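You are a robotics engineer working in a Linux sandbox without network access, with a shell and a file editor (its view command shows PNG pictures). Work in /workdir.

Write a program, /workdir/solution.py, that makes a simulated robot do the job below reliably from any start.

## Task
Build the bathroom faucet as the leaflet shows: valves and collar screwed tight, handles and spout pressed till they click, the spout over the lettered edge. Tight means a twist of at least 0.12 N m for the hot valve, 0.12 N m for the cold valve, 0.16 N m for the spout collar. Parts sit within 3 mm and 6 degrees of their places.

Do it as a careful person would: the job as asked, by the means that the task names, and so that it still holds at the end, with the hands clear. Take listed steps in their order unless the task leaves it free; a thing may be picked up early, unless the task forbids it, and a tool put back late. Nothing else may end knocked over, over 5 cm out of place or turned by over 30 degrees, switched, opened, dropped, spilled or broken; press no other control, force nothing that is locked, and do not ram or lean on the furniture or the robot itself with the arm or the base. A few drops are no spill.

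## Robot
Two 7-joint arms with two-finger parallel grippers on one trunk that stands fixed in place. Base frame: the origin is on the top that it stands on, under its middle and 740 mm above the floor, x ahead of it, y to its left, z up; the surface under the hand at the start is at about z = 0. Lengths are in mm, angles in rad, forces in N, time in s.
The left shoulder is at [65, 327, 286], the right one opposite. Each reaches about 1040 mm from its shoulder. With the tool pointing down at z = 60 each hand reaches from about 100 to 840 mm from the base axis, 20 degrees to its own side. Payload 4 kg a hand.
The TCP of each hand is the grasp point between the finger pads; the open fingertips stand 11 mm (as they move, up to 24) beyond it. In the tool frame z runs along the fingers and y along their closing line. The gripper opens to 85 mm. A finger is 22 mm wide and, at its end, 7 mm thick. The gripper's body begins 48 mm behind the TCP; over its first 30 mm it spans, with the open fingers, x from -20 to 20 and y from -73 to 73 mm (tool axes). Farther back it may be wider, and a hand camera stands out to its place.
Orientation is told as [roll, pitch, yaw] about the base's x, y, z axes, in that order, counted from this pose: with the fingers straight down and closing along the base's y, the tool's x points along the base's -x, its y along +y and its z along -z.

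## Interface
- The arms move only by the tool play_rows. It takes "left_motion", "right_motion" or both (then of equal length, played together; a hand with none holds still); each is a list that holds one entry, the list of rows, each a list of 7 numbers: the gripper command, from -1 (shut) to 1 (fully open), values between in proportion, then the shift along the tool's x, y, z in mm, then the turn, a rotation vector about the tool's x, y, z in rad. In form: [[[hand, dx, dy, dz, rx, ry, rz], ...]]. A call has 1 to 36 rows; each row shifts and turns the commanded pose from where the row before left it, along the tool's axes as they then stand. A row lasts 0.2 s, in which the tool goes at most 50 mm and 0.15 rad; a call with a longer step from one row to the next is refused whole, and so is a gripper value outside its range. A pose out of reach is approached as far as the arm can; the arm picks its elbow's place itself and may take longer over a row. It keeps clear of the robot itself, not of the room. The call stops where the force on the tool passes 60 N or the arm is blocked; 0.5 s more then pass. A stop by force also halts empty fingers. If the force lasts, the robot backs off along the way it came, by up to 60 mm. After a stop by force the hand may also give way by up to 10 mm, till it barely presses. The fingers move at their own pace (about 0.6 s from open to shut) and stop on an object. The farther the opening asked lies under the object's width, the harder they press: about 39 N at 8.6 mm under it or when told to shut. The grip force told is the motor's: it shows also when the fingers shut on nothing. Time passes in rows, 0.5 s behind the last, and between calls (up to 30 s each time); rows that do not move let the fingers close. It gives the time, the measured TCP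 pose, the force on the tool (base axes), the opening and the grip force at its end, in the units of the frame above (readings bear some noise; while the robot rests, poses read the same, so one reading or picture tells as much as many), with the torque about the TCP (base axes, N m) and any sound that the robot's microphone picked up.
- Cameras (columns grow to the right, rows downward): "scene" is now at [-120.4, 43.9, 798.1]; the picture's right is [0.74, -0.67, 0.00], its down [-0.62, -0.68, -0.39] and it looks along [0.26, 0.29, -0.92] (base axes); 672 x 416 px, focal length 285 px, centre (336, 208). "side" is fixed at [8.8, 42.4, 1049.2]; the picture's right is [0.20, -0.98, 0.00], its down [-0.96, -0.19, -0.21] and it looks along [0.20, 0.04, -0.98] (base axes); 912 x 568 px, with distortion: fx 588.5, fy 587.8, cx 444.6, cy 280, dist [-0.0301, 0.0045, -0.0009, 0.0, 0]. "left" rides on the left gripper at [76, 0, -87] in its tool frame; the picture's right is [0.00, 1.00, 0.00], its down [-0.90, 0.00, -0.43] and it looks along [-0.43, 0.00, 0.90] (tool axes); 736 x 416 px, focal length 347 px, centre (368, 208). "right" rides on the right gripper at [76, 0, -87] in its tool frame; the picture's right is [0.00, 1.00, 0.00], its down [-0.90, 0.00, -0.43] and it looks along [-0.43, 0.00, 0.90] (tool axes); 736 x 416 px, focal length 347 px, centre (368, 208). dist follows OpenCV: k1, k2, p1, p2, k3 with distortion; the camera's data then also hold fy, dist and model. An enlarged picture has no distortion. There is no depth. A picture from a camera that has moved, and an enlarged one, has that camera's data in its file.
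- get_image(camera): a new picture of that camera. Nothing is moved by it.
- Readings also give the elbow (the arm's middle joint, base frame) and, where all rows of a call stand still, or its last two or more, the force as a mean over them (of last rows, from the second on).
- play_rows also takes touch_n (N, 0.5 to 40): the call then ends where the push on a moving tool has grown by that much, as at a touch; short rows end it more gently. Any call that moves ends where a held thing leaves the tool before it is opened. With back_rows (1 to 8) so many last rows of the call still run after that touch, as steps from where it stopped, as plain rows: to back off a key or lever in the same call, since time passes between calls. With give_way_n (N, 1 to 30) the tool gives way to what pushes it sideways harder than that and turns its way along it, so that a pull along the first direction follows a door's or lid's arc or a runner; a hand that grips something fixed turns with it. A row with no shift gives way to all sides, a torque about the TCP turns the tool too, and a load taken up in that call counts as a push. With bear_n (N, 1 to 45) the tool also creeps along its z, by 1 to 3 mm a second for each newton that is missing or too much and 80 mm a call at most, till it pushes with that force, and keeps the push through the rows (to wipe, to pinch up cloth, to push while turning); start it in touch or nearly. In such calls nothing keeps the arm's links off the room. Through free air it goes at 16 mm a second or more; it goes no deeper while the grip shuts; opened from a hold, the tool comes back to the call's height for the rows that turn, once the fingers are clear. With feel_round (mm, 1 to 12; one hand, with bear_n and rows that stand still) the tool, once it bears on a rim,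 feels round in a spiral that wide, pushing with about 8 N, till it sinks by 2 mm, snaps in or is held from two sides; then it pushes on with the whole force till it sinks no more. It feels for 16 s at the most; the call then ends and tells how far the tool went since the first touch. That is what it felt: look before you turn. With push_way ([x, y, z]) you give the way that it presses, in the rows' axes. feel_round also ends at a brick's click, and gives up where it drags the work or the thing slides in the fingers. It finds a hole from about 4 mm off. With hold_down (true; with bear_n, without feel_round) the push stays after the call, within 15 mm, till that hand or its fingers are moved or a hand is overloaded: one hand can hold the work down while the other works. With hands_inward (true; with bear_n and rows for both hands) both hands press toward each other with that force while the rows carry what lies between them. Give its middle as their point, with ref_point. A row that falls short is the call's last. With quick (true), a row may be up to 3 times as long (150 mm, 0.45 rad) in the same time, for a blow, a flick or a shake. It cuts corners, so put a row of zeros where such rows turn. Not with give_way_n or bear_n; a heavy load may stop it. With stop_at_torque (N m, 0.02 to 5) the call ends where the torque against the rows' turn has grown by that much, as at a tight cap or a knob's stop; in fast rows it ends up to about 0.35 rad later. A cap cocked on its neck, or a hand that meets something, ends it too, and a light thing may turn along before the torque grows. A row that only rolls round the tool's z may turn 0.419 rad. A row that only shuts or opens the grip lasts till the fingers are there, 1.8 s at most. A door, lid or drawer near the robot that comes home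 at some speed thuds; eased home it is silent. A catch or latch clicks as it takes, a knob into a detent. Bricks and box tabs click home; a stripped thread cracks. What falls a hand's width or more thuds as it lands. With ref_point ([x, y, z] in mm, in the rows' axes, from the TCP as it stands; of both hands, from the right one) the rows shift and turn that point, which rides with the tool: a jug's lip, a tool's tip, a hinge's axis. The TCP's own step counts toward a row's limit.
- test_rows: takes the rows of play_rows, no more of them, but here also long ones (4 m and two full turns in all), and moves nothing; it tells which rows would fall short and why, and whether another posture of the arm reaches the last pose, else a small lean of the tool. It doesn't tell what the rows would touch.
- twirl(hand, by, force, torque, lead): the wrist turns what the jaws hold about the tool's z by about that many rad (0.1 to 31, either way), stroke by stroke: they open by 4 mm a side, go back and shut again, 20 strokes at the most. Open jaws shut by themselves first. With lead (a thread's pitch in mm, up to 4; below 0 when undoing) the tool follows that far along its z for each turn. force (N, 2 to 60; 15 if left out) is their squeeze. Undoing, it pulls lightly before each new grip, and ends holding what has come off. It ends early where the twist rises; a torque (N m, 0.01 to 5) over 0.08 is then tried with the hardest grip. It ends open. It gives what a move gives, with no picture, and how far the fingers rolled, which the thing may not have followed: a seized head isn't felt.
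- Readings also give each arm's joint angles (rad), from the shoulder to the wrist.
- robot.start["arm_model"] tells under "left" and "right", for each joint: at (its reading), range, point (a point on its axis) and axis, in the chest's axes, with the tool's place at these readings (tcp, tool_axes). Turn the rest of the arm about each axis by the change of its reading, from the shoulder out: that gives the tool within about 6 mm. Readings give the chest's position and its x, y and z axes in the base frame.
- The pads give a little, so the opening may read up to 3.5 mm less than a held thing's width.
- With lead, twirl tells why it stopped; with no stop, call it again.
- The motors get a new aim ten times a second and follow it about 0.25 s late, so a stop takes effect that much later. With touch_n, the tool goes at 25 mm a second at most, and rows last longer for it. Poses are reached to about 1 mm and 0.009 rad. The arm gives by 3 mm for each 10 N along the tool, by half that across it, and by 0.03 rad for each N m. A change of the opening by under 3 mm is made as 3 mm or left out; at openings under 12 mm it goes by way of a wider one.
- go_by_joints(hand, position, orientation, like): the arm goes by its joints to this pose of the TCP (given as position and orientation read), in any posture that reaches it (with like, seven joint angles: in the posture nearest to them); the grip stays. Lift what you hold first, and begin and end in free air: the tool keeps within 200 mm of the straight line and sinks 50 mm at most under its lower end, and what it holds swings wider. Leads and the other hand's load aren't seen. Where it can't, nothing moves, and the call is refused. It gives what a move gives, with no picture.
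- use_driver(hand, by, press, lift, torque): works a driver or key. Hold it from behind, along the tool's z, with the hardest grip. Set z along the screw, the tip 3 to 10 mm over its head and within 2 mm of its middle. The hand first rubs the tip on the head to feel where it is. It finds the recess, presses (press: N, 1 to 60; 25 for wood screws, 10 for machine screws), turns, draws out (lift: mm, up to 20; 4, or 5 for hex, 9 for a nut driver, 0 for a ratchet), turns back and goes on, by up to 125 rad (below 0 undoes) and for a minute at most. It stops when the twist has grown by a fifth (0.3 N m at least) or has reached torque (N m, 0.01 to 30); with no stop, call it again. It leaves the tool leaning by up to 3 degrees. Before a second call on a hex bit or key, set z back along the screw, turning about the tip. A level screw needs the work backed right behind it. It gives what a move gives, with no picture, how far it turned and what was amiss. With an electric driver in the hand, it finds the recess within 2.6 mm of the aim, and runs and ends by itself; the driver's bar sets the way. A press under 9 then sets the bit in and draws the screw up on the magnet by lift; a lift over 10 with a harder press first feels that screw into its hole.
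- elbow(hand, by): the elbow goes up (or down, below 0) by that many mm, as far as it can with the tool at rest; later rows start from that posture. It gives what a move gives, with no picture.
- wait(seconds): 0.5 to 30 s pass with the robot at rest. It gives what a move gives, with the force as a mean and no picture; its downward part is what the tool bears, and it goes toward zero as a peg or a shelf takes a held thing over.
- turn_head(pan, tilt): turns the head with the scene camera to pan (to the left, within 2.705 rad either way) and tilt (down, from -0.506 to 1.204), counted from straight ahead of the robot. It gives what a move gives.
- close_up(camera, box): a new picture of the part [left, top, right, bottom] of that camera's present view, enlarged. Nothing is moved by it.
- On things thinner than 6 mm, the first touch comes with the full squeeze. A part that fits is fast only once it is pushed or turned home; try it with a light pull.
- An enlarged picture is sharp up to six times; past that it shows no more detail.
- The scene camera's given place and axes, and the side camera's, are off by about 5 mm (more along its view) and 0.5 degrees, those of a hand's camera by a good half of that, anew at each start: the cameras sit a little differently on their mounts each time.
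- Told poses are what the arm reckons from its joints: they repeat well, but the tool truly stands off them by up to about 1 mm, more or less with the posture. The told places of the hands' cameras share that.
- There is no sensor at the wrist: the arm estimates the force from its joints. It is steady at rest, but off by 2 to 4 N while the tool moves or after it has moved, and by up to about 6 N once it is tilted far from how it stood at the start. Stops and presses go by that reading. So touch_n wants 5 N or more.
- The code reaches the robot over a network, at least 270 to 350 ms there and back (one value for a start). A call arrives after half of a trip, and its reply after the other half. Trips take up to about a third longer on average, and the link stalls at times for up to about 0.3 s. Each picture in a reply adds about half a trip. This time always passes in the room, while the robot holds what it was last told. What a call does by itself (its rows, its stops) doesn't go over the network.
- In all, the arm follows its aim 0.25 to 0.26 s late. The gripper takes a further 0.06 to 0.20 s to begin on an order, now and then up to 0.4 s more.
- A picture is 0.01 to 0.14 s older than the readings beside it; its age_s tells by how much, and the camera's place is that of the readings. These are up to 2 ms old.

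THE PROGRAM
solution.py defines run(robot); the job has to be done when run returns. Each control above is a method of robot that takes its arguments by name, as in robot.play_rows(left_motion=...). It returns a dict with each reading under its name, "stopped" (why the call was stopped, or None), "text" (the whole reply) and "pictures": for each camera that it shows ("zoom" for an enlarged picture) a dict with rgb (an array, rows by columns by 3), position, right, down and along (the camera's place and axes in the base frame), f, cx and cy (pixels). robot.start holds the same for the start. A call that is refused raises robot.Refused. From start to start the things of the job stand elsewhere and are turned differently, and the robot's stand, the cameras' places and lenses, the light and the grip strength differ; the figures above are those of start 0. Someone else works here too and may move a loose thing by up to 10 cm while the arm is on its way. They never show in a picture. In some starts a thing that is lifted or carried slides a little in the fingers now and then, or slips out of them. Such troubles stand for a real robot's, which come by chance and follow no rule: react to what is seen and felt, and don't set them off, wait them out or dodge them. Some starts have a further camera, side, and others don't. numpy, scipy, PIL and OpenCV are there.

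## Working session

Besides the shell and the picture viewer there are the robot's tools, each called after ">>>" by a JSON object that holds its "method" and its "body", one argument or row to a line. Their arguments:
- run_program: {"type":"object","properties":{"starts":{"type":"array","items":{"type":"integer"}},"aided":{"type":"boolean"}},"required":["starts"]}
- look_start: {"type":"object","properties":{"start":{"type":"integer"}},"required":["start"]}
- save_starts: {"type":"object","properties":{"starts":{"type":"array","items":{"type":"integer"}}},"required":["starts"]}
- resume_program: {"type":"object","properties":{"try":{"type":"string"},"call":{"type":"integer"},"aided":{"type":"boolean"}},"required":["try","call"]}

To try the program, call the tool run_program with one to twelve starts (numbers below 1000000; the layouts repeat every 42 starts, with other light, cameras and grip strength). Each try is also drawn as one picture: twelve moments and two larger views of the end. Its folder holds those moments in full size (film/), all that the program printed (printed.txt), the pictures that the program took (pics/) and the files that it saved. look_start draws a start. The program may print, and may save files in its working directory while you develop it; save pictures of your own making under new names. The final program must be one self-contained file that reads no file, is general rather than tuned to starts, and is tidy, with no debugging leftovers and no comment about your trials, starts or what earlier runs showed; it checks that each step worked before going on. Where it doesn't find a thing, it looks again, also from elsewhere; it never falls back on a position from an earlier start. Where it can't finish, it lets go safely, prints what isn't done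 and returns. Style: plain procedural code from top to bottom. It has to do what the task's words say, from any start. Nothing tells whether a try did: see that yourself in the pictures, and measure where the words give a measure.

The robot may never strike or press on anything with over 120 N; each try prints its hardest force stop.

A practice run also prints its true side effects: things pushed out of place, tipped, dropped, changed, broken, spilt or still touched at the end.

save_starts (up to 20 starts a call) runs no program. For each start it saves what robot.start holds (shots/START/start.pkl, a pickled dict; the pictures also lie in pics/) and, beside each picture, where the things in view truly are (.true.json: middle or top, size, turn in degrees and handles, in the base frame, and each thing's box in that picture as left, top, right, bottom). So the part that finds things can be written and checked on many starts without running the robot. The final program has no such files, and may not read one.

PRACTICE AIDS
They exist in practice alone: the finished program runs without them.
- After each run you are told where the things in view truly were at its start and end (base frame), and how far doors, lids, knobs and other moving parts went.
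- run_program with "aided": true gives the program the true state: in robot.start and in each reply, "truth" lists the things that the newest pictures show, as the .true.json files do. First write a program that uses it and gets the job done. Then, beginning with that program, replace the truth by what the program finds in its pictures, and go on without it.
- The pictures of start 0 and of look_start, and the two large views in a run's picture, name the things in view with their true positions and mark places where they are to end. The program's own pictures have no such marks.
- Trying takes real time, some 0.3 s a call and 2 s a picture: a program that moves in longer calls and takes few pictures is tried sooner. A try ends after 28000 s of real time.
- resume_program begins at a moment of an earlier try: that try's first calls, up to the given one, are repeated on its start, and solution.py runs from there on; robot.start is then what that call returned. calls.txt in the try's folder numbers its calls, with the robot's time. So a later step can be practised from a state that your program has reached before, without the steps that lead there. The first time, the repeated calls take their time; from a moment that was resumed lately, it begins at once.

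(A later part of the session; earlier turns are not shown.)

```bash
cd /workdir && cat src/50_plan.py src/55_look.py
```

```text
# ---------------------------------------------------------------- choosing grasps and rests

def backed(pose, by=HOVER):
    return pose @ frame((0, 0, -by))


def seat(name, height):
    """The part's pose over its place on the plate, at this height."""
    return S.things["plate"] @ flat(SEATS[name].x, SEATS[name].y, math.pi * (name == "spout"), height)


def grip_on(name, pose):
    return GRIPS["lying spout" if name == "spout" and pose[2, 2] < 0.7 else kind_of(name)]


def grasp_of(name, pose, closing, lean):
    """The tool pose that holds the part, closing along a level direction and leaning about it."""
    axis, grip = pose[:3, 2], grip_on(name, pose)
    axes = rot(closing * lean) @ np.c_[np.cross(closing, -Z), closing, -Z]
    tip = apply(pose, (0, 0, grip.height)) + 10 * axes[:, 2]
    tip += axis * max(0, grip.lowest - (tip - pose[:3, 3]) @ axis + 11 * abs(axes[:, 0] @ axis)) * (axis[2] > -0.5)
    tip += Z * max(0, 2.2 - tip[2] + 11 * abs(axes[2, 0]))
    return frame(tip - fingertip(grip.width) * axes[:, 2], axes)


def closings(name, pose):
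    """Level directions along which the jaws can close on the part, in groups that grip it alike."""
    if abs(pose[2, 2]) < (0.9 if name == "spout" else 0.99):
        return [[s * unit(np.cross(pose[:3, 2], Z))] for s in (1, -1)]
    if name == "spout":
        return [[s * unit(pose[:3, 1] * (1, 1, 0))] for s in (1, -1)]
    return [[rot(Z * a) @ Y for a in TURNS]]


def in_grasp(name, pose, tool):
    """The part in the tool frame; a round part is given the turn that puts its y along the closing line."""
    held = inverse(tool) @ pose
    return held if name == "spout" else held @ flat(0, 0, heading(held[1, :2]) - math.pi / 2)


def stance(hand, paths, balls, solids):
    """The best of several tool paths for one hand, with its posture and cost, or None."""
    paths = [path for path in map(np.array, paths) if in_reach(hand, path).all()]
    if not paths:
        return None
    paths = np.array(paths)
    free = tool_clearance(paths.reshape(-1, 4, 4), balls, solids).reshape(len(paths), -1).min(1)
    reach = paths[:, 1, :3, 3] - S.arms[hand].wrist * paths[:, 1, :3, 2] - S.arms[hand].shoulder
    facing = (paths[:, 1, :3, 0] * unit(reach * (1, 1, 0))).sum(1)
    costs = 1 / (1 + np.maximum(free, 0)) + 0.1 * np.abs(facing) + np.abs(np.linalg.norm(reach, axis=1) - 500) / 500
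    found = []
    for k in [k for k in np.argsort(costs) if free[k] > 0][:16]:
        best = best_posture(hand, paths[k], balls, solids)
        if best:
            found.append(SimpleNamespace(hand=hand, above=paths[k, 0], at=paths[k, 1], path=paths[k], posture=best[0],
                                         cost=costs[k] + best[1] + 0.15 * parked(hand)))
        if len(found) == 3:
            break
    return min(found, key=lambda f: f.cost, default=None)


def surroundings(hand, name):
    return things_about([name]) + robot_about(hand, PARKED)


def either_hand(name, paths, balls):
    """The better of the two hands' stances for work on this part, or None."""
    found = [stance(hand, paths, balls, surroundings(hand, name)) for hand in HANDS]
    return min(filter(None, found), key=lambda f: f.cost, default=None)


def picks(name, pose, most_slant=math.pi):
    """The ways to take the part where it is, with the tool at most this far off the part's axis."""
    grip, tilt = grip_on(name, pose), angle_between(pose[:3, 2], Z)
    solids = {hand: surroundings(hand, name) for hand in HANDS}
    for lean in LEANS + (tilt, -tilt) * (0.14 < tilt < 0.9):
        for group in closings(name, pose):
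            tools = [grasp_of(name, pose, closing, lean) for closing in group]
            slant = angle_between(pose[:3, 2], -tools[0][:3, 2])
            palm = distance(solids_of(name, pose), apply(tools[0], [(x, 0, -62) for x in (-15, 0, 15)])).min()
            for hand in HANDS if slant <= most_slant and palm > 20 else ():
                pick = stance(hand, [[backed(tool), tool] for tool in tools], hand_balls(grip.width + JAW_ROOM), solids[hand])
                if pick:
                    pick.in_tool, pick.grip, pick.lean = in_grasp(name, pose, pick.at), grip, lean
                    pick.cost += 2 * lean ** 2
                    yield pick


def set_down(name, pick, poses, rise):
    """The best way to bring the part, held as in this pick, straight down to one of the poses, or None."""
    tools = [tool for tool in np.array(poses) @ inverse(pick.in_tool) if tool[2, 2] < -0.3]
    place = stance(pick.hand, [[moved(tool, Z * rise), tool] for tool in tools],
                   hand_balls(pick.grip.width + JAW_ROOM), surroundings(pick.hand, name))
    if place:
        place.cost += 2 * angle_between(place.at[:3, 2], -Z) ** 2
    return place


def spun(name, pose):
    """The poses that are all the same for this part."""
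    return [pose] if name == "spout" else [pose @ flat(0, 0, a) for a in TURNS]


def seat_poses(name):
    """The poses at which the part is let go in its place, and the height from which it comes down."""
    return spun(name, seat(name, SEATS[name].rest)), SEATS[name].entry - SEATS[name].rest + 20


def rests(name):
    """Poses on free table where the part can be put down to be taken anew; each as a list of equals."""
    spots = table_spots(30, 130) + 20 * Z
    room = distance(things_about([name]) + trunk_solids(), spots)
    reach = np.array([np.abs(np.linalg.norm(spots - arm.shoulder, axis=1) - 500) for arm in S.arms.values()])
    chosen = []
    for k in np.argsort(reach.min(0) / 4 + reach.max(0) / 8 - np.minimum(room, 90)):
        if room[k] > 45 + 45 * (name == "spout") and all(np.linalg.norm(spots[k] - c) > 100 for c in chosen):
            chosen.append(spots[k])
    for x, y, _ in chosen[:4] if GRIPS[kind_of(name)].stands else ():
        yield spun(name, flat(x, y))
    lying = [pose for pose in attitudes(name, True) if abs(pose[2, 2]) < 0.2]
    for x, y, _ in chosen[:4]:
        for pose in S.random.permutation(lying)[:14]:
            pose = moved(pose, (x, y, 0))
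            yield [pose] if name == "spout" else [pose, pose @ flat(0, 0, math.pi)]


def best_way(name, options, poses, rise):
    """The cheapest of the first few picks from which the part can be set down at one of the poses, or None."""
    ways = []
    for pick in options:
        place = set_down(name, pick, poses, rise)
        if place:
            ways.append(SimpleNamespace(pick=pick, cost=pick.cost + place.cost, poses=poses, rise=rise))
        if len(ways) == (8 if kind_of(name) == "valve" else 2):
            break
    return min(ways, key=lambda way: way.cost, default=None)


def straight_way(name, pose):
    return best_way(name, picks(name, pose, grip_on(name, pose).slant), *seat_poses(name))


def way_by_rest(name, pose):
    """A way to a rest on the table from which the part can go on to its place, or None."""
    options = list(picks(name, pose))
    for poses in rests(name) if options else ():
        able = [pick for pick in options if ((np.array(poses) @ inverse(pick.in_tool))[:, 2, 2] < -0.55).any()]
        if able and (any(picks(name, poses[0], 0.85)) if pose[2, 2] < -0.5 else straight_way(name, poses[0])):
            way = best_way(name, able, poses, 45)
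            if way:
                return way
    return None


# ---------------------------------------------------------------- looking for things

def on_table(points, margin=0):
    place = apply(inverse(S.things["plate"]), points)[:, :2]
    return ((place > S.table[0] + margin) & (place < S.table[1] - margin)).all(1)


def table_spots(step, margin):
    """A grid on the table, as far as the arms reach."""
    low, high = S.table + [[margin], [-margin]]
    spots = apply(S.things["plate"], [(x, y, 0) for x in np.arange(low[0], high[0], step)
                                      for y in np.arange(low[1], high[1], step)])
    return spots[np.min([np.linalg.norm(spots - arm.shoulder, axis=1) for arm in S.arms.values()], 0) < 850]


def near(point, radius):
    return lambda points: np.linalg.norm((points - point)[:, :2], axis=1) < radius


def in_sight(eye, points, solids):
    """Which points the eye sees past big things."""
    along = np.linspace(0.03, 0.85, 24)[:, None, None]
    return distance(solids, points + along * (eye - points)).min(0) > 0


def notice(name, view, within=on_table, least=SURE):
    """Note where the thing is, if the picture shows it."""
    found = spot(name, view, within)
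    if found and found.quality > least:
        S.things[name], S.last_seen[name] = found.pose, middle_of(name, found.pose)
        return True
    return False


def missing():
    return [name for name in (*BLOCKS, "spout", *ROUND) if name not in S.things and not (S.held and S.held.name == name)]


def measure_table(view):
    """The table's edges in the plate's frame; the wall is taken to stand at the far one."""
    top = cv2.morphologyEx((colour_map(view, "table") > 0.5).astype(np.uint8), cv2.MORPH_OPEN, np.ones((3, 3)))
    pixels = np.argwhere(top)
    pieces, ways = cv2.connectedComponents(top)[1][tuple(pixels.T)], rays(view, pixels[:, ::-1])
    points = view.pose[:3, 3] + ways * view.pose[2, 3] / np.maximum(-ways[:, 2:], 0.05)
    points = apply(inverse(S.things["plate"]), points)[:, :2]
    points = points[np.isin(pieces, pieces[np.linalg.norm(points, axis=1) < 400])]
    S.table = np.percentile(points, [0.1, 99.7], axis=0)
    S.things["wall"] = S.things["plate"] @ frame(X * S.table[1, 0])


def find_plate():
    """Find plate, table and leaflet with the head alone, before an arm moves."""
    for pan in (None, 0, 0.8, -0.8, 0.4, -0.4):
        if pan is not None:
            call("turn_head", pan=pan, tilt=1.15)
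        view = snap("scene")
        if notice("plate", view, near(np.zeros(3), 900), 0.15):
            rough = S.things.pop("plate")[:3, 3]
            if notice("plate", snap("scene", rough, 170), near(rough, 40), 0.33):
                measure_table(view)
                notice("leaflet", view)
                return
    raise Trouble("the plate is not to be seen")


def head_views(about):
    """Enlarged pictures from the head that cover the table, the nearest to a point first."""
    for hand in HANDS:
        park(hand)
    call("turn_head", pan=0.0, tilt=1.15)
    wide, spots = snap("scene"), table_spots(40, 20)
    spots = spots[in_picture(wide, project(wide, spots), 15)]
    while len(spots):
        nearest = spots[np.linalg.norm(spots - about, axis=1).argmin()]
        point = spots[np.linalg.norm(spots - nearest, axis=1) < 230].mean(0)
        view = snap("scene", point, 220)
        yield view
        spots = spots[~in_picture(view, project(view, spots), 35) & (spots != nearest).any(1)]


def viewpoints(hand, point, far, tips=(0.44, 0.1, 0.75, -0.2)):
    """Postures, with their costs, from which the hand's camera has the point in the middle of its picture."""
    solids, found = surroundings(hand, None), []
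    for tip in tips:
        for yaw in TURNS[::2]:
            tool = frame(axes=rot(Z * yaw) @ TOOL_DOWN @ rot(Y * tip))
            tool = moved(tool, point - apply(tool @ MOUNT, (0, 0, far)))
            tall = [solid for solid in solids if distance([solid], point[None])[0] > 15]
            if in_sight((tool @ MOUNT)[:3, 3], point[None], tall)[0]:
                found += filter(None, [best_posture(hand, [tool], present_balls(hand), solids)])
        if len(found) > 3:
            break
    return found


def look_at(point, far, chance=0.0):
    """Bring a hand's camera over the point and tell which; chance varies the choice of the viewpoint."""
    options = [SimpleNamespace(hand=hand, posture=posture, cost=cost + 0.5 * parked(hand) + chance * S.random.random())
               for hand in HANDS for posture, cost in viewpoints(hand, point, far)]
    if not options:
        return None
    best = min(options, key=lambda option: option.cost)
    calibrate(best.hand)
    go(best)
    return best.hand


def hand_views(about, seen):
    """Pictures from the hands of what the views so far did not show, then of the whole table anew."""
    for chance in (0, 3):
        spots = table_spots(30, 20) + 12 * Z
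        spots = spots[distance(trunk_solids() + things_about(PARTS), spots) > 8]
        for _ in range(9):
            for view in seen:
                solids = view.hiding + things_about(["wall"])
                hidden = [~in_sight(view.pose[:3, 3], spots + shift, solids) for shift in ring(0, 15)[0][::3]]
                spots = spots[~in_picture(view, project(view, spots), 25) | np.any(hidden, 0)]
            if not len(spots):
                break
            apart = np.linalg.norm(spots[:, None] - spots, axis=2)
            point = spots[((apart < 130) @ np.exp(-np.linalg.norm(spots - about, axis=1) / 130)).argmax()]
            spots, hand, seen = spots[np.linalg.norm(spots - point, axis=1) > 50], look_at(point, 340, chance), []
            if hand:
                seen = [snap(hand)]
                yield seen[0]
        seen = []


def calibrate(hand):
    """Find how the hand's camera truly sits, and the plate's exact place, from pictures taken all round it."""
    if hand in S.plates:
        return
    park(other(hand))
    point = apply(S.things["plate"], (-10, 0, 40))
    postures_round = sorted((posture for posture, _ in viewpoints(hand, point, 270, (0, 0.3, -0.3, 0.5))), key=lambda q: q[6])
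    if not postures_round:
        return
    views = []
    for k in np.unique(np.linspace(0, len(postures_round) - 1, 4).round().astype(int)):
        travel(hand, postures_round[k])
        views.append(snap(hand, point, 95))
    for view in views:
        cover_up(view, view.hiding)
    rough = shake("plate", views[0], S.things["plate"], (9, 9, 0, 0, 0, 0.02), 5)
    found = fit("plate", views, rough, (4, 4, 0, 0, 0, 0.02), (5, 4, 3, 2, 1.2, 0.8, 0.5, 0.5),
                things_about(["plate"]), (3, 3, 5, 0.006, 0.006, 0.006))
    say("calibrated", hand, found.match, found.mount[:3, 3], rotvec(found.mount[:3, :3]) * 1000, ps(found.pose), found.pose[:3, 3] - S.things["plate"][:3, 3])  # DEBUG
    if found.match < 0.3:
        raise Trouble(f"the {hand} camera does not show the plate clearly")
    if not S.plates:
        error = found.pose @ inverse(S.things["plate"])
        S.things = {name: error @ pose for name, pose in S.things.items()}
    S.plates[hand], S.mount[hand] = found.pose, S.mount[hand] @ found.mount


def survey():
    """Find all that is on the table."""
    find_plate()
    middle, seen = S.things["plate"][:3, 3], []
    for hand in HANDS:
        park(hand)
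    call("turn_head", pan=0.0, tilt=1.15)
    wide = snap("scene")
    measure_table(wide)
    for name in ("leaflet", *BLOCKS):
        notice(name, wide, least=0.45)
    for view in head_views(middle):
        seen.append(view)
        for name in missing():
            notice(name, view)
        if set(missing()) <= set(BLOCKS):
            break
    for view in itertools.islice(hand_views(middle, seen), 5) if set(missing()) - set(BLOCKS) else ():
        for name in missing():
            notice(name, view)
        if set(missing()) <= set(BLOCKS):
            break


def views_for(name):
    """Ever more pictures to look for a lost part in: where it was last, from the head, from all over the table."""
    about, seen = S.last_seen.get(name, S.things["plate"][:3, 3]) * (1, 1, 0) + 15 * Z, []
    hand = look_at(about, 330)
    if hand:
        yield snap(hand, about, 130)
        yield snap(hand)
    S.toppled.add(name)
    for view in head_views(about):
        seen.append(view)
        yield view
    yield from hand_views(about, seen)


def locate(name):
    """The part's pose; it is searched for if it is not known."""
    if name not in S.things and not any(notice(name, view) for view in views_for(name)):
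        raise Trouble(f"the {name} is not to be found")
    return S.things[name]


def look_closer(hand, name):
    """Measure a part from over it, and see what has changed about it; tells whether it is still thereabouts."""
    place, size = middle_of(name, S.things[name]), 95 if name == "spout" else 50
    wide = snap(hand)
    for thing in (*BLOCKS, "spout", *ROUND):
        if thing != name and thing not in S.done:
            before = middle_of(thing, S.things[thing]) if thing in S.things else place
            if np.linalg.norm(before - place) < 220:
                notice(thing, wide, near(before, 150), 0.45)
    if notice(name, snap(hand, place, size), near(place, size), 0.33) or notice(name, wide, near(place, 160)):
        return True
    del S.things[name]
    return False


def sight_plate(hand, name):
    """Lay the plate anew on a picture from over the part's place, so that the arm's own errors drop out."""
    view = snap(hand, seat(name, 45)[:3, 3], 85)
    screens = things_about(["plate"]) + (solids_of(name, view.tool @ S.held.in_tool) if S.held else [])
    known = S.plates.get(hand, S.things["plate"])
    found = fit("plate", [cover_up(view, view.hiding)], known, (1.5, 1.5, 0.7, 0, 0, 0.004), (2, 1.2, 0.8, 0.5), screens)
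    S.things["plate"] = found.pose if found.match > 0.2 and gap(found.pose, known)[0] < 3.5 else known
    S.log("plate", view, found)  # DEBUG
    say("  plate", found.match, found.pose[:3, 3] - known[:3, 3])  # DEBUG


def sight_load():
    """See how the part lies in the jaws: it may have shifted or swung about the closing line."""
    held = S.held
    view = snap(held.hand, apply(S.aim[held.hand] @ held.in_tool, (0, 0, 0.6 * held.grip.height)), 25 + 0.45 * held.grip.height)
    view.pose = S.mount[held.hand]
    cover_up(view, finger_solids(np.eye(4), opening(held.hand)))
    pads, fits = (0, 0, fingertip(held.grip.width) - 12), []
    for swing, shift in [(0, 0.7), (0, 4), (0.15, 3), (-0.15, 3), (0.35, 3), (-0.35, 3)]:
        spread = (shift, 0.4, shift, 0.01, 0.025 * shift, 0.01 if held.name in ROUND else 0.06)
        rough = shake(held.name, view, turned(held.in_tool, Y * swing, pads), spread, 1.5, False)
        fits.append(fit(held.name, [view], rough, spread, (1.2, 0.8, 0.5, 0.4)))
        fits[-1].match -= 0.06 * (shift > 1)
    best = max(fits, key=lambda found: found.match)
    S.log(held.name, view, best)  # DEBUG
    say("  load", [round(f.match, 2) for f in fits], best.pose[:3, 3] - held.in_tool[:3, 3], rotvec(best.pose[:3, :3] @ held.in_tool[:3, :3].T))  # DEBUG
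    if best.match > 0.25:
        held.in_tool = in_grasp(held.name, best.pose, np.eye(4))


def sight_seat(hand, name):
    """The part's pose in its place, in the plate's frame; None if it is not there."""
    heights, fits = SEATS[name], []
    view = snap(hand, middle_of(name, seat(name, heights.rest)), 80 if name == "spout" else 45)
    cover_up(view, view.hiding)
    screens = things_about([name, "wall"])
    for height in {heights.rest, heights.home, min(heights.entry, heights.rest + 12)}:
        for spin in (0, 0.35, 0.7) if kind_of(name) == "valve" else (0,):
            spread = (0.5, 0.5, 2, 0.03, 0.03, 0.15 * (name not in ROUND or kind_of(name) == "valve"))
            rough = shake(name, view, seat(name, height) @ flat(0, 0, spin), spread, 1.5, False)
            fits.append(judge(name, view, fit(name, [view], rough, spread, (1.2, 0.8, 0.5, 0.4), screens)))
    best = max(fits, key=lambda found: found.quality)
    S.log(name, view, best)  # DEBUG
    say("  seat", round(best.quality, 2), round(best.match, 2), ps(inverse(S.things["plate"]) @ best.pose))  # DEBUG
    if best.quality < 0.3:
        return None
    S.things[name] = best.pose
    return inverse(S.things["plate"]) @ best.pose
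```

```bash
cd /workdir && cat src/60_work.py; cat dev/dbg.py dev/t2.py dev/build.sh dev/offline.py dev/truth2.py
```

```text
# ---------------------------------------------------------------- handling the parts

def withdraw(hand, by=HOVER):
    glide(hand, backed(S.aim[hand], by))


def lose(name, where):
    """Note that a part has left the jaws or its place, and may lie anyhow."""
    S.things.pop(name, None)
    S.held, S.last_seen[name] = None, where
    S.toppled.add(name)


def check_load():
    """Make sure that the part is still between the jaws."""
    held = S.held
    if opening(held.hand) < held.grip.width - 7:
        lose(held.name, tool_pose(held.hand)[:3, 3])
        raise Trouble(f"the {held.name} has slipped out")


def come_down(hand, goal, touch=10):
    """Bring the tool gently to a pose along its own axis; tells whether it got there."""
    glide(hand, backed(goal, 32))
    glide(hand, goal, touch_n=touch)
    return gap(tool_pose(hand), goal)[0] < 4


def take(name, pick):
    """Go over the part, look again, grip it and lift it; tells whether it lay as the pick was planned."""
    hand, planned = pick.hand, S.things[name]
    calibrate(hand)
    set_opening(hand, pick.grip.width + JAW_ROOM + 15)
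    go(pick)
    if not look_closer(hand, name):
        return False
    pose = S.things[name]
    closing = max((c for group in closings(name, pose) for c in group), key=lambda c: c @ pick.at[:3, 1])
    grasp = grasp_of(name, pose, closing, pick.lean)
    far, angle = gap(grasp, pick.at)
    say("  seen", ps(pose), "off", round(far, 1), round(angle, 2))  # DEBUG
    if far > 25 or angle > 0.3 or angle_between(pose[:3, 2], planned[:3, 2]) > 0.3 or not best_posture(
            hand, [backed(grasp), grasp], hand_balls(pick.grip.width + JAW_ROOM - 2), surroundings(hand, name)):
        return False
    set_opening(hand, pick.grip.width + JAW_ROOM)
    glide(hand, backed(grasp))
    if come_down(hand, grasp):
        set_opening(hand, 0)
        if -5 < opening(hand) - pick.grip.width < 2.5:
            across = inverse(tool_pose(hand)) @ pose
            across = moved(across, -Y * apply(across, (0, 0, pick.grip.height))[1])
            S.held = SimpleNamespace(hand=hand, name=name, grip=pick.grip, in_tool=in_grasp(name, across, np.eye(4)))
            del S.things[name]
            glide(hand, moved(S.aim[hand], Z * HOVER))
            check_load()
            return True
        set_opening(hand, pick.grip.width + JAW_ROOM)
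    S.toppled.add(name)
    withdraw(hand)
    raise Trouble(f"the jaws missed the {name}")


def let_go():
    """Open the jaws a little and draw the hand back."""
    held, S.held = S.held, None
    S.things[held.name] = tool_pose(held.hand) @ held.in_tool
    S.last_seen[held.name] = middle_of(held.name, S.things[held.name])
    set_opening(held.hand, held.grip.width + JAW_ROOM)
    withdraw(held.hand)


def lower(tool, margin, beyond):
    """Lower the held part from a little above this tool pose till it touches; gives how high it stayed."""
    hand = S.held.hand
    glide(hand, moved(tool, Z * margin))
    check_load()
    glide(hand, moved(tool, -Z * beyond), touch_n=6)
    check_load()
    return tool_pose(hand)[2, 3] - tool[2, 3]


def put_aside(choices):
    """Put the held part down on the table, at the first of the rests that the arm can get to."""
    held = S.held
    for poses in choices:
        place = set_down(held.name, held, poses, 45)
        if place:
            go(place)
            lower(place.at, 15, 3)
            S.toppled.add(held.name)
            return let_go()
    raise Trouble(f"there is no place to put the {held.name} down")


def insert(name):
    """Bring the held part into its place till it rests, and let go; tells whether it went in."""
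    held, heights = S.held, SEATS[name]
    hand, depth, place = held.hand, heights.entry - heights.rest, None
    for attempt in range(5):
        poses, rise = seat_poses(name)
        place = place or set_down(name, held, poses, rise)
        if not place:
            return False
        go(place)
        check_load()
        sight_load()
        sight_plate(hand, name)
        tool = min(np.array(seat_poses(name)[0]) @ inverse(held.in_tool), key=lambda pose: gap(pose, place.at)[1])
        if gap(tool, place.at)[1] > 0.12:
            place = None
            continue
        glide(hand, moved(tool, Z * rise))
        high = lower(tool, depth + 5, 3)
        say("  lowered", round(high, 1), force(hand))  # DEBUG
        if high > min(depth / 2, 6) and attempt and abs(high - depth) < 4:
            play(hand, [[-1, 0, 0, 0, 0, 0, 0]] * 2, bear_n=8, feel_round=4, push_way=(-S.aim[hand][2, :3]).tolist())
            check_load()
            say("  felt", extra(S.now))  # DEBUG
            high = lower(moved(S.aim[hand], Z * (tool[2, 3] - S.aim[hand][2, 3])), S.aim[hand][2, 3] - tool[2, 3] + 1, 3)
        if high <= min(depth / 2, 6):
            let_go()
            return True
        glide(hand, moved(S.aim[hand], Z * (rise - high)))
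        check_load()
    return False


def drag(name):
    """Slide a part that the jaws can't get at toward free table, with the shut fingertips on its top."""
    pose, others = S.things[name], things_about([name]) + trunk_solids()
    balls, point = load_balls(name, pose), apply(pose, (0, 0, grip_on(name, pose).height))
    top = point + Z * max(h for h in range(40) if distance(solids_of(name, pose), (point + Z * h)[None])[0] <= 0)
    shifts = [rot(Z * a) @ X * 40 for a in TURNS]
    room = [sum(min((distance(others, balls[:, :3] + t * shift) - balls[:, 3]).min(), 30 * t) / t for t in (0.25, 0.6, 1))
            + 3 * S.random.random() for shift in shifts]
    for shift in [shifts[k] for k in np.argsort(room)[:-4:-1]]:
        for lean in (0, 0.3, 0.6):
            axes = [rot(Z * a) @ TOOL_DOWN @ rot(Y * s * lean) for a in TURNS[::2] for s in {1, -1 if lean else 1}]
            tools = [frame(top - fingertip(0) * each[:, 2], each) for each in axes]
            way = either_hand(name, [[backed(tool), tool, moved(tool, shift)] for tool in tools], hand_balls(2))
            if way:
                calibrate(way.hand)
                set_opening(way.hand, 0)
                go(way)
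                glide(way.hand, moved(way.at, Z * 12))
                glide(way.hand, moved(way.at, -Z * 6), touch_n=6)
                glide(way.hand, moved(S.aim[way.hand], shift), step=5, bear_n=7)
                withdraw(way.hand)
                S.things[name] = moved(pose, 0.7 * shift)
                set_opening(way.hand, 60)
                return look_closer(way.hand, name)
    raise Trouble(f"no hand can get at the {name}")


def bring(name):
    """One go at getting the part into its place; tells whether it is there now."""
    pose = locate(name)
    straight = straight_way(name, pose)
    way = straight or way_by_rest(name, pose)
    say(name, ps(pose), way and (way.pick.hand, way.pick.lean, bool(straight)))  # DEBUG
    if not way:
        drag(name)
    elif take(name, way.pick):
        if straight and insert(name):
            return sight_seat(way.pick.hand, name) is not None
        put_aside(itertools.chain([] if straight else [way.poses], rests(name)))
    return False


def stand_over(name, paths, width):
    """Bring a hand over the part in its place; gives the hand and its path, laid on the plate as seen from there."""
    before = S.things["plate"]
    way = either_hand(name, paths, hand_balls(width))
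    if not way:
        return None
    calibrate(way.hand)
    set_opening(way.hand, width)
    go(way)
    sight_plate(way.hand, name)
    way.path = S.things["plate"] @ inverse(before) @ way.path
    return way


def screw(name):
    """Turn a valve or the collar in, stroke by stroke, till the twist is there twice running."""
    heights, grip, pitch = SEATS[name], GRIPS[kind_of(name)], PITCHES[kind_of(name)]
    home = seat(name, heights.home + 4)
    tools = [grasp_of(name, home, rot(Z * a) @ home[:3, 1], 0) for a in TURNS]
    for steps in (8, 4, 2) if kind_of(name) == "valve" else (8, 6, 4, 2):
        paths = [[backed(tool, 50)] + [tool @ flat(0, 0, a) for a in TURNS[:steps + 1]] for tool in tools]
        way = stand_over(name, paths, grip.width + 17)
        if way:
            break
    else:
        raise Trouble(f"no hand can turn the {name}")
    hand, bottom, stops = way.hand, way.path[1], 0
    rise = np.clip(S.things[name][2, 3] - heights.home, 0, heights.rest - heights.home + 1)
    say("screw", hand, steps, rise)  # DEBUG
    if not come_down(hand, backed(bottom, rise)):
        withdraw(hand, 45)
        raise Trouble(f"the jaws can't get round the {name}")
    for _ in range(int(45 / TURNS[steps])):
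        rise = tool_pose(hand)[2, 3] - bottom[2, 3]
        reply = call("twirl", hand=hand, by=float(TURNS[steps]), force=15, torque=TWIST, lead=pitch if rise > 0 else 0.01)
        S.aim[hand], S.grip[hand] = tool_pose(hand), 2 * opening(hand) / FULL_WIDTH - 1
        say("   ", round(rise, 1), opening(hand), force(hand), extra(reply), quiet=True)  # DEBUG
        stops = stops + 1 if "twist" in reply["text"] else 0
        if stops == 2 or "hold nothing" in reply["text"]:
            break
        roll = rotvec(S.aim[hand][:3, :3].T @ bottom[:3, :3])[2]
        rows = [[S.grip[hand], 0, 0, 0, 0, 0, roll / 6]] * 6
        change = inverse(S.aim[hand] @ flat(0, 0, roll)) @ backed(bottom, max(S.aim[hand][2, 3] - bottom[2, 3], -1))
        play(hand, rows + [[S.grip[hand], *change[:3, 3].tolist(), *rotvec(change[:3, :3]).tolist()]])
    withdraw(hand, 50)
    found = sight_seat(hand, name)
    say("  stops", stops, _)  # DEBUG
    return stops == 2 and found is not None and abs(found[2, 3] - heights.home) < 2.2


def press(hand):
    """Bear down ever harder till a click is heard."""
    before, still = S.clicks, [[-1, 0, 0, 0, 0, 0, 0]] * 8
    for push in (14, 24, 34, 45):
        if S.clicks == before:
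            play(hand, still, bear_n=push, give_way_n=2)
            say("    press", push, force(hand), S.now[hand + "_position"], extra(S.now))  # DEBUG
    for _ in range(3):
        if S.clicks == before:
            play(hand, [[-1, 0, 0, 1.2, 0, 0, 0]] + still[:2])
            say("    more", force(hand), S.now[hand + "_position"], extra(S.now))  # DEBUG


def press_handle(name):
    """Press a handle home with the shut fingertips."""
    top = seat(name, SEATS[name].home + SOLIDS["handle"][0][3] + fingertip(0))
    tools = [top @ frame(axes=rot(Z * a) @ TOOL_DOWN) for a in TURNS]
    way = stand_over(name, [[backed(tool, 20), tool] for tool in tools], 0)
    if not way:
        raise Trouble(f"no hand can press the {name}")
    glide(way.hand, backed(way.path[1], 10))
    glide(way.hand, way.path[1], touch_n=6)
    press(way.hand)
    withdraw(way.hand, 30)
    set_opening(way.hand, 60)
    return sight_seat(way.hand, name)


def press_spout(clicked):
    """Take the spout from above, turn it over the lettered edge and press it home."""
    goal = seat("spout", SEATS["spout"].rest)
    askew = wrap(heading(S.things["spout"][:3, 0]) - heading(goal[:3, 0]))
    tools = [grasp_of("spout", goal, s * goal[:3, 1], 0) for s in (1, -1)]
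    paths = [[backed(tool @ flat(0, 0, -askew), 55), tool @ flat(0, 0, -askew), tool] for tool in tools]
    way = stand_over("spout", paths, GRIPS["spout"].width + JAW_ROOM + 8)
    if not way:
        raise Trouble("no hand can press the spout")
    hand = way.hand
    if come_down(hand, way.path[1]):
        set_opening(hand, 0)
        glide(hand, way.path[2], turn=0.05)
        if not clicked:
            press(hand)
        glide(hand, backed(tool_pose(hand), 1))
        set_opening(hand, GRIPS["spout"].width + JAW_ROOM + 8)
    glide(hand, way.path[0] @ flat(0, 0, askew))
    return sight_seat(hand, "spout")


def fasten(name, clicks):
    """Finish a part that rests in its place and check it; `clicks` had been heard before it came there."""
    kind, found = kind_of(name), inverse(S.things["plate"]) @ S.things[name]
    if kind in PITCHES:
        return screw(name)
    if kind == "handle" and S.clicks == clicks:
        found = press_handle(name)
    if kind == "spout":
        found = press_spout(S.clicks > clicks)
    if found is None or (kind in ("handle", "spout") and S.clicks == clicks):
        return False
    return abs(found[2, 3] - SEATS[name].home) < 2.5 and (kind != "spout" or abs(wrap(heading(-found[:3, 0]))) < 0.06)


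def in_place(name):
    """Whether the part was last seen standing in its place."""
    if name not in S.things:
        return False
    found, heights = inverse(S.things["plate"]) @ S.things[name], SEATS[name]
    return (math.hypot(found[0, 3] - heights.x, found[1, 3] - heights.y) < 4 and found[2, 2] > 0.98
            and heights.home - 3 < found[2, 3] < heights.rest + 4)


def recover():
    """Get the hands free and clear after a step that went wrong."""
    if S.held:
        with contextlib.suppress(Trouble):
            check_load()
            put_aside(rests(S.held.name))


def install(name):
    """Bring a part to its place and fasten it, going on from whatever happens to it on the way."""
    clicks = S.clicks
    for _ in range(12):
        try:
            if not in_place(name):
                clicks = S.clicks
                bring(name)
            if in_place(name) and fasten(name, clicks):
                return
        except (Trouble, S.robot.Refused) as trouble:
            print(f"{name}: {trouble}")
            recover()
    raise Trouble(f"the {name} could not be fitted")


def run(robot):
    begin(robot)
    try:
        survey()
        say("survey", missing(), S.table.ravel())  # DEBUG
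        for name in PARTS:
            install(name)
            S.done.append(name)
        print("The faucet is built.")
    except (Trouble, robot.Refused) as trouble:
        print(f"Stopped: {trouble}. Not done: {', '.join(name for name in PARTS if name not in S.done)}.")
    if S.held:
        let_go()
    for hand in HANDS if "wall" in S.things else ():
        with contextlib.suppress(Trouble, robot.Refused):
            park(hand)


import pickle
np.set_printoptions(precision=2, suppress=True, linewidth=170)
def extra(r):
    return ' | '.join(l for l in r['text'].split('\n') if not l.startswith(('clock', 'left_', 'right_', 'chest', 'head', 'left joints', 'right joints', 'truth')))
def brief(h, tag=''):
    r = S.now
    print(tag, f"t{r['clock']:.1f} p{r[h+'_position']} o{r[h+'_orientation']} F{r[h+'_force']} T{r[h+'_ft_torque']} w{r[h+'_gripper_width']} g{r[h+'_grip_force']} q7={joints(h)[6]}", extra(r))
def truth(name):
    return [t for t in S.robot.get_image(camera='scene')['truth'] if t['name'] == name]
def true_things(T):
    things = {}
    for t in T:
        n, c, yaw = t['name'], np.array(t['centre']), math.radians(t['yaw'])
        if n.endswith('valve'):
            tl = math.radians(t['tilt']); a = np.array([math.sin(yaw)*math.sin(tl), -math.cos(yaw)*math.sin(tl), math.cos(tl)])
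            yy = unit(np.cross(Z, a)) if tl > .1 else Y; things[n] = frame(c - 26*a - [0, 0, .5], np.c_[np.cross(yy, a), yy, a])
        elif n == 'valve cover': things['second cover' if 'first cover' in things else 'first cover'] = flat(*c[:2])
        elif n.endswith('handle'): things[n.split()[0] + ' handle'] = flat(*c[:2])
        elif n == 'spout collar': things['collar'] = flat(*c[:2])
        elif n == 'plug rod': things['rod'] = flat(*c[:2], 0, 4)
        elif n == 'faucet spout': things['spout'] = flat(*c[:2], yaw - math.pi/2, 5) @ frame((-34, 0, 0))
        elif n == 'leaflet': things[n] = flat(*c[:2], yaw + math.pi/2) @ frame((-96, 0, 0))
        else: things[n] = flat(*c[:2], yaw + math.pi/2)
    if 'valve block' in things:
        things['plate'] = things['valve block'] @ frame((40, -235, 0)); things['wall'] = things['plate'] @ frame((470, 0, 0))
    return things
def ps(P): return f"{P[:3,3].round(1)} z{(P[:3,2]*1000).round()} y{heading(P[:3,0]):.2f}"
LINES=[]
def say(*a, quiet=False):
    LINES.append(f"{S.now['clock']:.0f} " + ' '.join(f'{x:.2f}' if isinstance(x, float) else str(x) for x in a))
    if getattr(S, 'loud', 0): print(LINES[-1])
VIEWS=[]; FOUND=[]
def _log(name, view, found=0):
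    if not getattr(S, 'saving', 0): return
    if found == 0:
        view.n = len(VIEWS); say('   view', view.n, name)
        VIEWS.append(dict(tag=name, pose=view.pose, tool=getattr(view, 'tool', None), f=view.f, middle=view.middle, jpg=cv2.imencode('.jpg', view.rgb[..., ::-1], [1, 95])[1], things=dict(S.things), q={h: joints(h) for h in HANDS}, w={h: opening(h) for h in HANDS}, mount=dict(S.mount), clock=S.now['clock'], held=S.held and dict(vars(S.held)), hiding=view.hiding, toppled=set(S.toppled), table=getattr(S, 'table', None)))
    elif found is not None:
        FOUND.append(dict(name=name, n=view.n, cam=view.pose, **{k: v for k, v in vars(found).items()}))
        if getattr(found, 'quality', 0) > .25: say('     found', name, round(found.quality, 2), middle_of(name, found.pose).round())
S.log = _log
_run = run
def run(robot):
    import time
    S.saving = 1; t = time.process_time()
    try: _run(robot)
    finally:
        say('cpu', time.process_time() - t)
        open('say.txt', 'w').write('\n'.join(LINES))
        pickle.dump((VIEWS, FOUND, {k: v for k, v in robot.start.items() if k != 'pictures'}), open('views.pkl', 'wb'))
from offline import *
for s in map(int,sys.argv[1:]):
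    r,T=load_start(s)
    if 'plate' not in T: print(s,'no plate'); continue
    S.things=T; S.table=np.array([[-377,-700],[473,700.]]); o=f'{s}:'
    S.now=dict(S.now)
    for h in HANDS: S.now[h+'_joint angles']=PARKED
    for n in PARTS:
        t=time.time()
        if n in T:
            w=straight_way(n,T[n]); k=''
            if not w: w=way_by_rest(n,T[n]); k='REST'
            o+=f" {n[0]}{n.split()[-1][:2]}="+(f"{w.pick.hand[0]}{w.pick.lean:.1f}{k}" if w else 'NONE')
        T[n]=seat(n,SEATS[n].home); kind=kind_of(n)
        if kind in PITCHES:
            home=seat(n,SEATS[n].home+4); tools=[grasp_of(n,home,rot(Z*a)@home[:3,1],0) for a in TURNS]
            for steps in (8,6,4,2,0):
                w=either_hand(n,[[backed(tool,50)]+[tool@flat(0,0,a) for a in TURNS[:steps+1]] for tool in tools],hand_balls(GRIPS[kind].width+17))
                if w: break
            o+=f"/{w.hand[0]}{steps}" if w else '/NOSCREW'
        if kind=='handle':
            top=seat(n,77+26+fingertip(0)); tools=[top@frame(axes=rot(Z*a)@TOOL_DOWN) for a in TURNS]
            w=either_hand(n,[[backed(t_,20),t_] for t_ in tools],hand_balls(0)); o+='/'+w.hand[0] if w else '/NOPRESS'
        if kind=='spout':
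            g=seat(n,37.6); w=either_hand(n,[[backed(t_,55),t_] for t_ in [grasp_of(n,g,k*g[:3,1],0) for k in (1,-1)]],hand_balls(35)); o+='/'+w.hand[0] if w else '/NOPRESS'
        if time.time()-t>8: o+=f'({time.time()-t:.0f}s)'
    print(o,flush=True)
#!/bin/bash
# usage: build.sh [extra files]
cd /workdir; cat src/*.py "$@" > solution.py; python3 -m py_compile solution.py
import sys,pickle,json,glob,types,time
sys.path.insert(0,'/workdir/dev')
src=''.join(open(f).read() for f in sorted(glob.glob('/workdir/src/*.py')))+open('/workdir/dev/dbg.py').read()
open('/tmp/allsrc.py','w').write(src)
exec(compile(src,'/tmp/allsrc.py','exec'))
from mont import mont
def load_start(s):
    r=types.SimpleNamespace(start=pickle.load(open(f'/workdir/shots/{s}/start.pkl','rb')),Refused=KeyError)
    begin(r);T={}
    for f in sorted(glob.glob(f'/workdir/shots/{s}/pics/*.true.json')):
        for t in json.load(open(f))['things']: T[(t['name'],tuple(t['centre']))]=t
    return r,true_things(T.values())
import json,glob,pickle
for s in range(42):
    T={}
    for f in sorted(glob.glob(f'shots/{s}/pics/*.true.json')):
        for t in json.load(open(f))['things']:
            T[(t['name'],tuple(t['centre']))]=t
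    o=''
    for k in sorted(T):
        t=T[k]
        n=''.join(w[0] for w in t['name'].split())
        if n in('pr','fs'):continue
        c=t['centre']
        o+=f" {n}({c[0]:.0f},{c[1]:.0f}"+(f",y{t['yaw']:.0f}" if n in('sb','l','vb') else '')+(f",t{t['tilt']}" if t['tilt'] not in(0,90) else '')+')'
    print(s,o)
```

```bash
cd /workdir && dev/build.sh dev/dbg.py && python3 dev/truth2.py | cut -c1-260
```

```text
0  cfh(334,183) hfh(166,-127) hv(363,355) l(528,207,y-90) sb(263,-37,y-79) sc(282,412) vb(162,465,y-90) vc(117,139) vc(291,535)
1  cfh(150,-107) cv(150,286) hfh(386,117) hv(426,358) l(657,17,y-89) sb(433,-136,y-70) sc(410,211) vb(262,315,y-90) vc(129,128) vc(443,292)
2  cfh(112,-61) cv(378,250) hfh(457,148) hv(165,125) l(610,51,y-92) sb(355,-167,y-59) sc(370,368) vb(262,315,y-90) vc(94,235) vc(191,251)
3  cfh(741,-164) cv(65,105) hfh(381,131) hv(271,-180) l(446,295,y-7) sb(621,-9,y-22) sc(137,-15) vb(135,-88,y0) vc(141,129) vc(221,76)
4  cfh(737,-193) cv(221,42) hfh(447,-189) hv(591,108) l(578,264,y4) sb(723,3,y-18) sc(372,-179) vb(235,-88,y0) vc(193,123) vc(435,84)
5  cfh(64,186) cv(144,308) hfh(435,80) hv(377,155,t66) l(613,229,y-97) sb(290,-45,y-85) sc(443,488) vb(262,415,y-90) vc(150,177) vc(414,307)
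6  cfh(132,-232) cv(394,47) hfh(216,127) hv(94,40) l(641,91,y-83) sb(360,-188,y-64) sc(414,138) vb(262,315,y-90) vc(402,232) vc(446,443)
7  cfh(208,155) cv(374,52,t63) hfh(155,-54) hv(419,154) l(643,113,y-96) sb(328,-179,y-107) sc(152,373) vb(262,315,y-90) vc(409,234) vc(479,-38)
8  cfh(173,8) cv(148,513) hfh(419,191) hv(366,394) l(630,235,y-90) sb(394,-28,y-79) sc(401,301) vb(262,465,y-90) vc(372,525) vc(520,550)
9  cfh(260,-95) cv(122,255) hfh(469,172) hv(408,332) l(628,282,y-89) sb(416,-63,y-91) sc(449,435) vb(262,465,y-90) vc(159,556) vc(395,548)
10  cfh(480,5) cv(217,-20) hfh(240,-254) hv(395,385) l(661,82,y-90) sb(370,-156,y-64) sc(168,186) vb(262,315,y-90) vc(377,236) vc(436,74)
11  cfh(375,76) cv(165,115) hfh(53,124) hv(163,201) l(584,169,y-84) sb(211,-82,y-70) sc(339,417) vb(212,365,y-90) vc(290,325) vc(350,168)
12  cfh(100,45) cv(379,230) hfh(445,272) l(597,339,y-88) sb(317,31,y-97) sc(334,499) vb(212,515,y-90) vc(134,430) vc(367,396)
13  cfh(123,-151) cv(397,161) hfh(163,3) hv(417,59) l(641,71,y-95) sb(367,-251,y-72) sc(414,-126) vc(143,228) vc(345,269)
14  cfh(415,-84) cv(221,-58) hfh(165,-171) hv(388,135) l(625,26,y-78) sb(285,-264,y-83) sc(430,-7) vc(74,222) vc(164,76)
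15  cfh(403,197) cv(454,389) hfh(214,235) hv(352,447) l(635,316,y-92) sb(447,17,y-76) sc(419,283) vb(262,515,y-90) vc(174,389) vc(374,560)
16  cfh(208,7) cv(180,368) hfh(314,12) hv(172,280) l(623,174,y-84) sb(423,60,y-105) sc(358,512) vb(262,465,y-90) vc(313,617) vc(432,448)
17  cfh(401,-133) cv(364,398) hfh(112,-166) hv(106,20) l(548,195,y-87) sb(294,-73,y-84) sc(358,262) vb(212,365,y-90) vc(121,204) vc(376,194)
18  cfh(308,47) cv(305,230) hfh(321,117) hv(282,394) l(539,166,y-90) sb(185,-2,y-122) sc(69,453) vb(162,465,y-90) vc(43,237) vc(311,512)
19  cfh(485,-47) cv(187,252) hfh(388,193) hv(88,212) l(644,266,y-95) sb(367,-22,y-110) sc(395,498) vb(262,465,y-90) vc(419,300) vc(425,412)
20  cfh(162,182) cv(246,556) hfh(415,-152) hv(364,445) l(645,140,y-88) sb(297,-34,y-85) sc(364,513) vb(262,415,y-90) vc(160,297) vc(402,34)
21  cfh(116,-36) cv(264,83) hfh(9,199) hv(11,433) l(519,260,y-92) sb(328,-45,y-117) sc(338,304) vb(212,465,y-90) vc(245,612) vc(367,584)
22  cfh(368,28) cv(283,160) hfh(135,26) hv(350,190) l(537,236,y-86) sb(266,-47,y-98) sc(297,295) vc(293,441) vc(347,551)
23  cfh(491,75) cv(332,514) hfh(118,-47) hv(184,196) l(634,189,y-88) sb(317,4,y-87) sc(433,588) vb(262,515,y-90) vc(173,482) vc(445,521)
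24  cfh(132,-127) cv(389,246) hfh(113,195) hv(314,345) l(554,241,y-91) sb(302,8,y-118) sc(357,459) vb(162,415,y-90) vc(244,524) vc(293,265)
25  cfh(309,-146) cv(387,296) hfh(76,132) hv(338,452) l(618,140,y-101) sb(281,-22,y-81) sc(532,450) vb(262,465,y-90) vc(418,122) vc(435,410)
26  cfh(218,-34) cv(182,294) hfh(194,-186) hv(221,184) l(640,133,y-88) sb(420,-156,y-130) sc(392,226) vb(262,315,y-90) vc(403,30) vc(465,275)
27  cfh(201,-33) cv(163,122) hfh(190,47) hv(84,177) l(642,138,y-87) sb(318,-164,y-77) sc(478,358) vb(262,315,y-90) vc(199,197) vc(388,295)
28  cfh(405,137) cv(439,425) hfh(128,134) hv(186,297) l(621,164,y-80) sb(268,-108,y-122) sc(404,248) vb(262,415,y-90) vc(345,543) vc(386,357)
29  cfh(114,-107) cv(379,210) hfh(227,-286) hv(435,165) l(665,-9,y-89) sb(378,-272,y-100) sc(423,361) vc(174,216) vc(407,-79)
30  cfh(104,-225) cv(219,41) hfh(234,-176) hv(522,157) l(608,-134,y-80) sb(343,-294,y-98) sc(140,62) vb(262,215,y-90) vc(56,130) vc(385,369)
31  cfh(81,-113) cv(215,106) hfh(261,-274) hv(441,407) l(617,112,y-89) sb(339,-140,y-93) sc(428,268) vc(67,134) vc(442,74)
32  cfh(30,-175) cv(429,247) hfh(167,-107) hv(421,-93) l(617,24,y-82) sb(374,-278,y-73) sc(383,119) vc(57,159) vc(127,43)
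33  cfh(385,-163) cv(92,29) hfh(144,115) hv(28,102) l(589,133,y-91) sb(240,-258,y-62) sc(392,315) vb(212,265,y-90) vc(86,241) vc(306,293)
34  cfh(214,274) hfh(238,-16) hv(385,478) l(636,367,y-99) sb(435,40,y-88) sc(449,257) vb(262,515,y-90) vc(416,175) vc(461,328)
35  cfh(70,-197) cv(395,224) hfh(280,-301) hv(391,-11) l(648,183,y-89) sb(422,-140,y-109) sc(404,332) vb(262,315,y-90) vc(334,305) vc(395,77)
36  cfh(209,189) cv(163,255) hfh(169,38) hv(523,542) l(624,225,y-87) sb(408,-50,y-62) sc(447,438) vb(262,465,y-90) vc(162,325) vc(393,249)
37  cfh(416,313) cv(356,397) hfh(476,-122) hv(147,500) l(638,154,y-95) sb(410,18,y-63) sc(162,371) vb(262,465,y-90) vc(276,600) vc(382,492)
38  cfh(406,-170) cv(342,-65) hfh(90,-175) hv(357,16) l(574,-51,y-88) sb(366,-339,y-60) sc(291,331) vc(62,211) vc(346,168)
39  cfh(207,64) cv(156,128) hfh(455,37) l(648,129,y-94) sb(367,-119,y-96) sc(346,420) vb(262,415,y-90) vc(159,315) vc(493,271)
40  cfh(228,-90) cv(285,485) hfh(181,216) hv(545,375) l(623,68,y-96) sb(318,-217,y-73) sc(464,76) vb(262,315,y-90) vc(199,59) vc(366,315)
41  cfh(789,-226) cv(319,-72) hfh(585,65) hv(479,79) l(446,291,y1) sb(683,-53,y24) sc(270,-189) vb(235,-88,y0) vc(355,-221) vc(466,-139)
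```

View /workdir/start0/pics/000_scene.png

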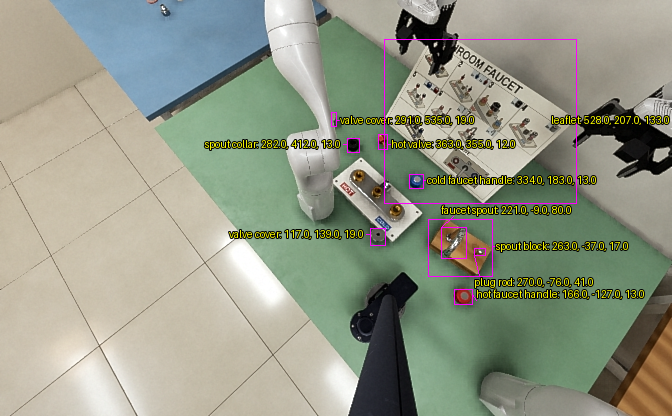

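>>> {"method": "run_program", "body": {
  "starts": [8,2]
}}

```text
start 8: the program ran to its end; ended at 743 s after 208 calls; force stops 0; side effects: none; picture: runs/020_start8/film.png
truly, at the start (base frame, mm): valve cover middle [520.0, 550.0, 19.0], turned -150.0 degrees; valve cover middle [372.0, 525.0, 19.0], turned 55.0 degrees; plug rod middle [402.0, -68.0, 41.0], turned -79.0 degrees; hot valve middle [366.0, 394.0, 12.0], turned -11.0 degrees; hot faucet handle middle [419.0, 191.0, 13.0], turned 134.0 degrees; cold valve middle [148.0, 513.0, 12.0], turned 48.0 degrees; cold faucet handle middle [173.0, 8.0, 13.0], turned 98.0 degrees; spout collar middle [401.0, 301.0, 13.0], turned 73.0 degrees; faucet spout middle [352.0, 0.0, 80.0], turned -79.0 degrees; spout block middle [394.0, -28.0, 17.0], turned -79.0 degrees; leaflet middle [630.0, 235.0, 133.0], turned -90.0 degrees; valve block middle [262.0, 465.0, 10.0], turned -90.0 degrees
truly, at the end (base frame, mm): valve cover middle [520.0, 550.0, 19.0], turned -150.0 degrees; valve cover middle [372.0, 525.0, 19.0], turned 55.0 degrees; plug rod middle [402.0, -68.0, 41.0], turned -79.0 degrees; hot valve middle [302.0, 305.0, 66.0], turned -163.0 degrees; hot faucet handle middle [419.0, 191.0, 13.0], turned 134.0 degrees; cold valve middle [148.0, 513.0, 12.0], turned 48.0 degrees; cold faucet handle middle [173.0, 8.0, 13.0], turned 98.0 degrees; spout collar middle [401.0, 301.0, 13.0], turned 73.0 degrees; faucet spout middle [352.0, 0.0, 80.0], turned -79.0 degrees
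Stopped: the hot valve could not be fitted. Not done: hot valve, cold valve, collar, first cover, second cover, hot handle, cold handle, rod, spout.

start 2: the program ran to its end; ended at 1106 s after 316 calls; force stops 0; side effects: none; picture: runs/020_start2/film.png
truly, at the start (base frame, mm): valve cover middle [191.0, 251.0, 19.0], turned -94.0 degrees; valve cover middle [94.0, 235.0, 19.0], turned 144.0 degrees; plug rod middle [375.0, -202.0, 41.0], turned -59.0 degrees; hot valve middle [165.0, 125.0, 12.0], turned -98.0 degrees; hot faucet handle middle [457.0, 148.0, 13.0], turned -86.0 degrees; cold valve middle [378.0, 250.0, 12.0], turned -79.0 degrees; cold faucet handle middle [112.0, -61.0, 13.0], turned 1.0 degrees; spout collar middle [370.0, 368.0, 13.0], turned 150.0 degrees; faucet spout middle [306.0, -155.0, 80.0], turned -59.0 degrees; spout block middle [355.0, -167.0, 17.0], turned -59.0 degrees; leaflet middle [610.0, 51.0, 133.0], turned -92.0 degrees; valve block middle [262.0, 315.0, 10.0], turned -90.0 degrees
truly, at the end (base frame, mm): valve cover middle [191.0, 251.0, 19.0], turned -94.0 degrees; valve cover middle [94.0, 235.0, 19.0], turned 144.0 degrees; plug rod middle [375.0, -202.0, 41.0], turned -59.0 degrees; hot valve middle [302.0, 155.0, 66.0], turned -133.0 degrees; hot faucet handle middle [457.0, 148.0, 13.0], turned -86.0 degrees; cold valve middle [302.0, 5.0, 66.0], turned -118.0 degrees; cold faucet handle middle [112.0, -61.0, 13.0], turned 1.0 degrees; spout collar middle [302.0, 80.0, 52.0], turned 136.0 degrees; faucet spout middle [306.0, -155.0, 80.0], turned -59.0 degrees
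Stopped: the collar could not be fitted. Not done: collar, first cover, second cover, hot handle, cold handle, rod, spout.
```

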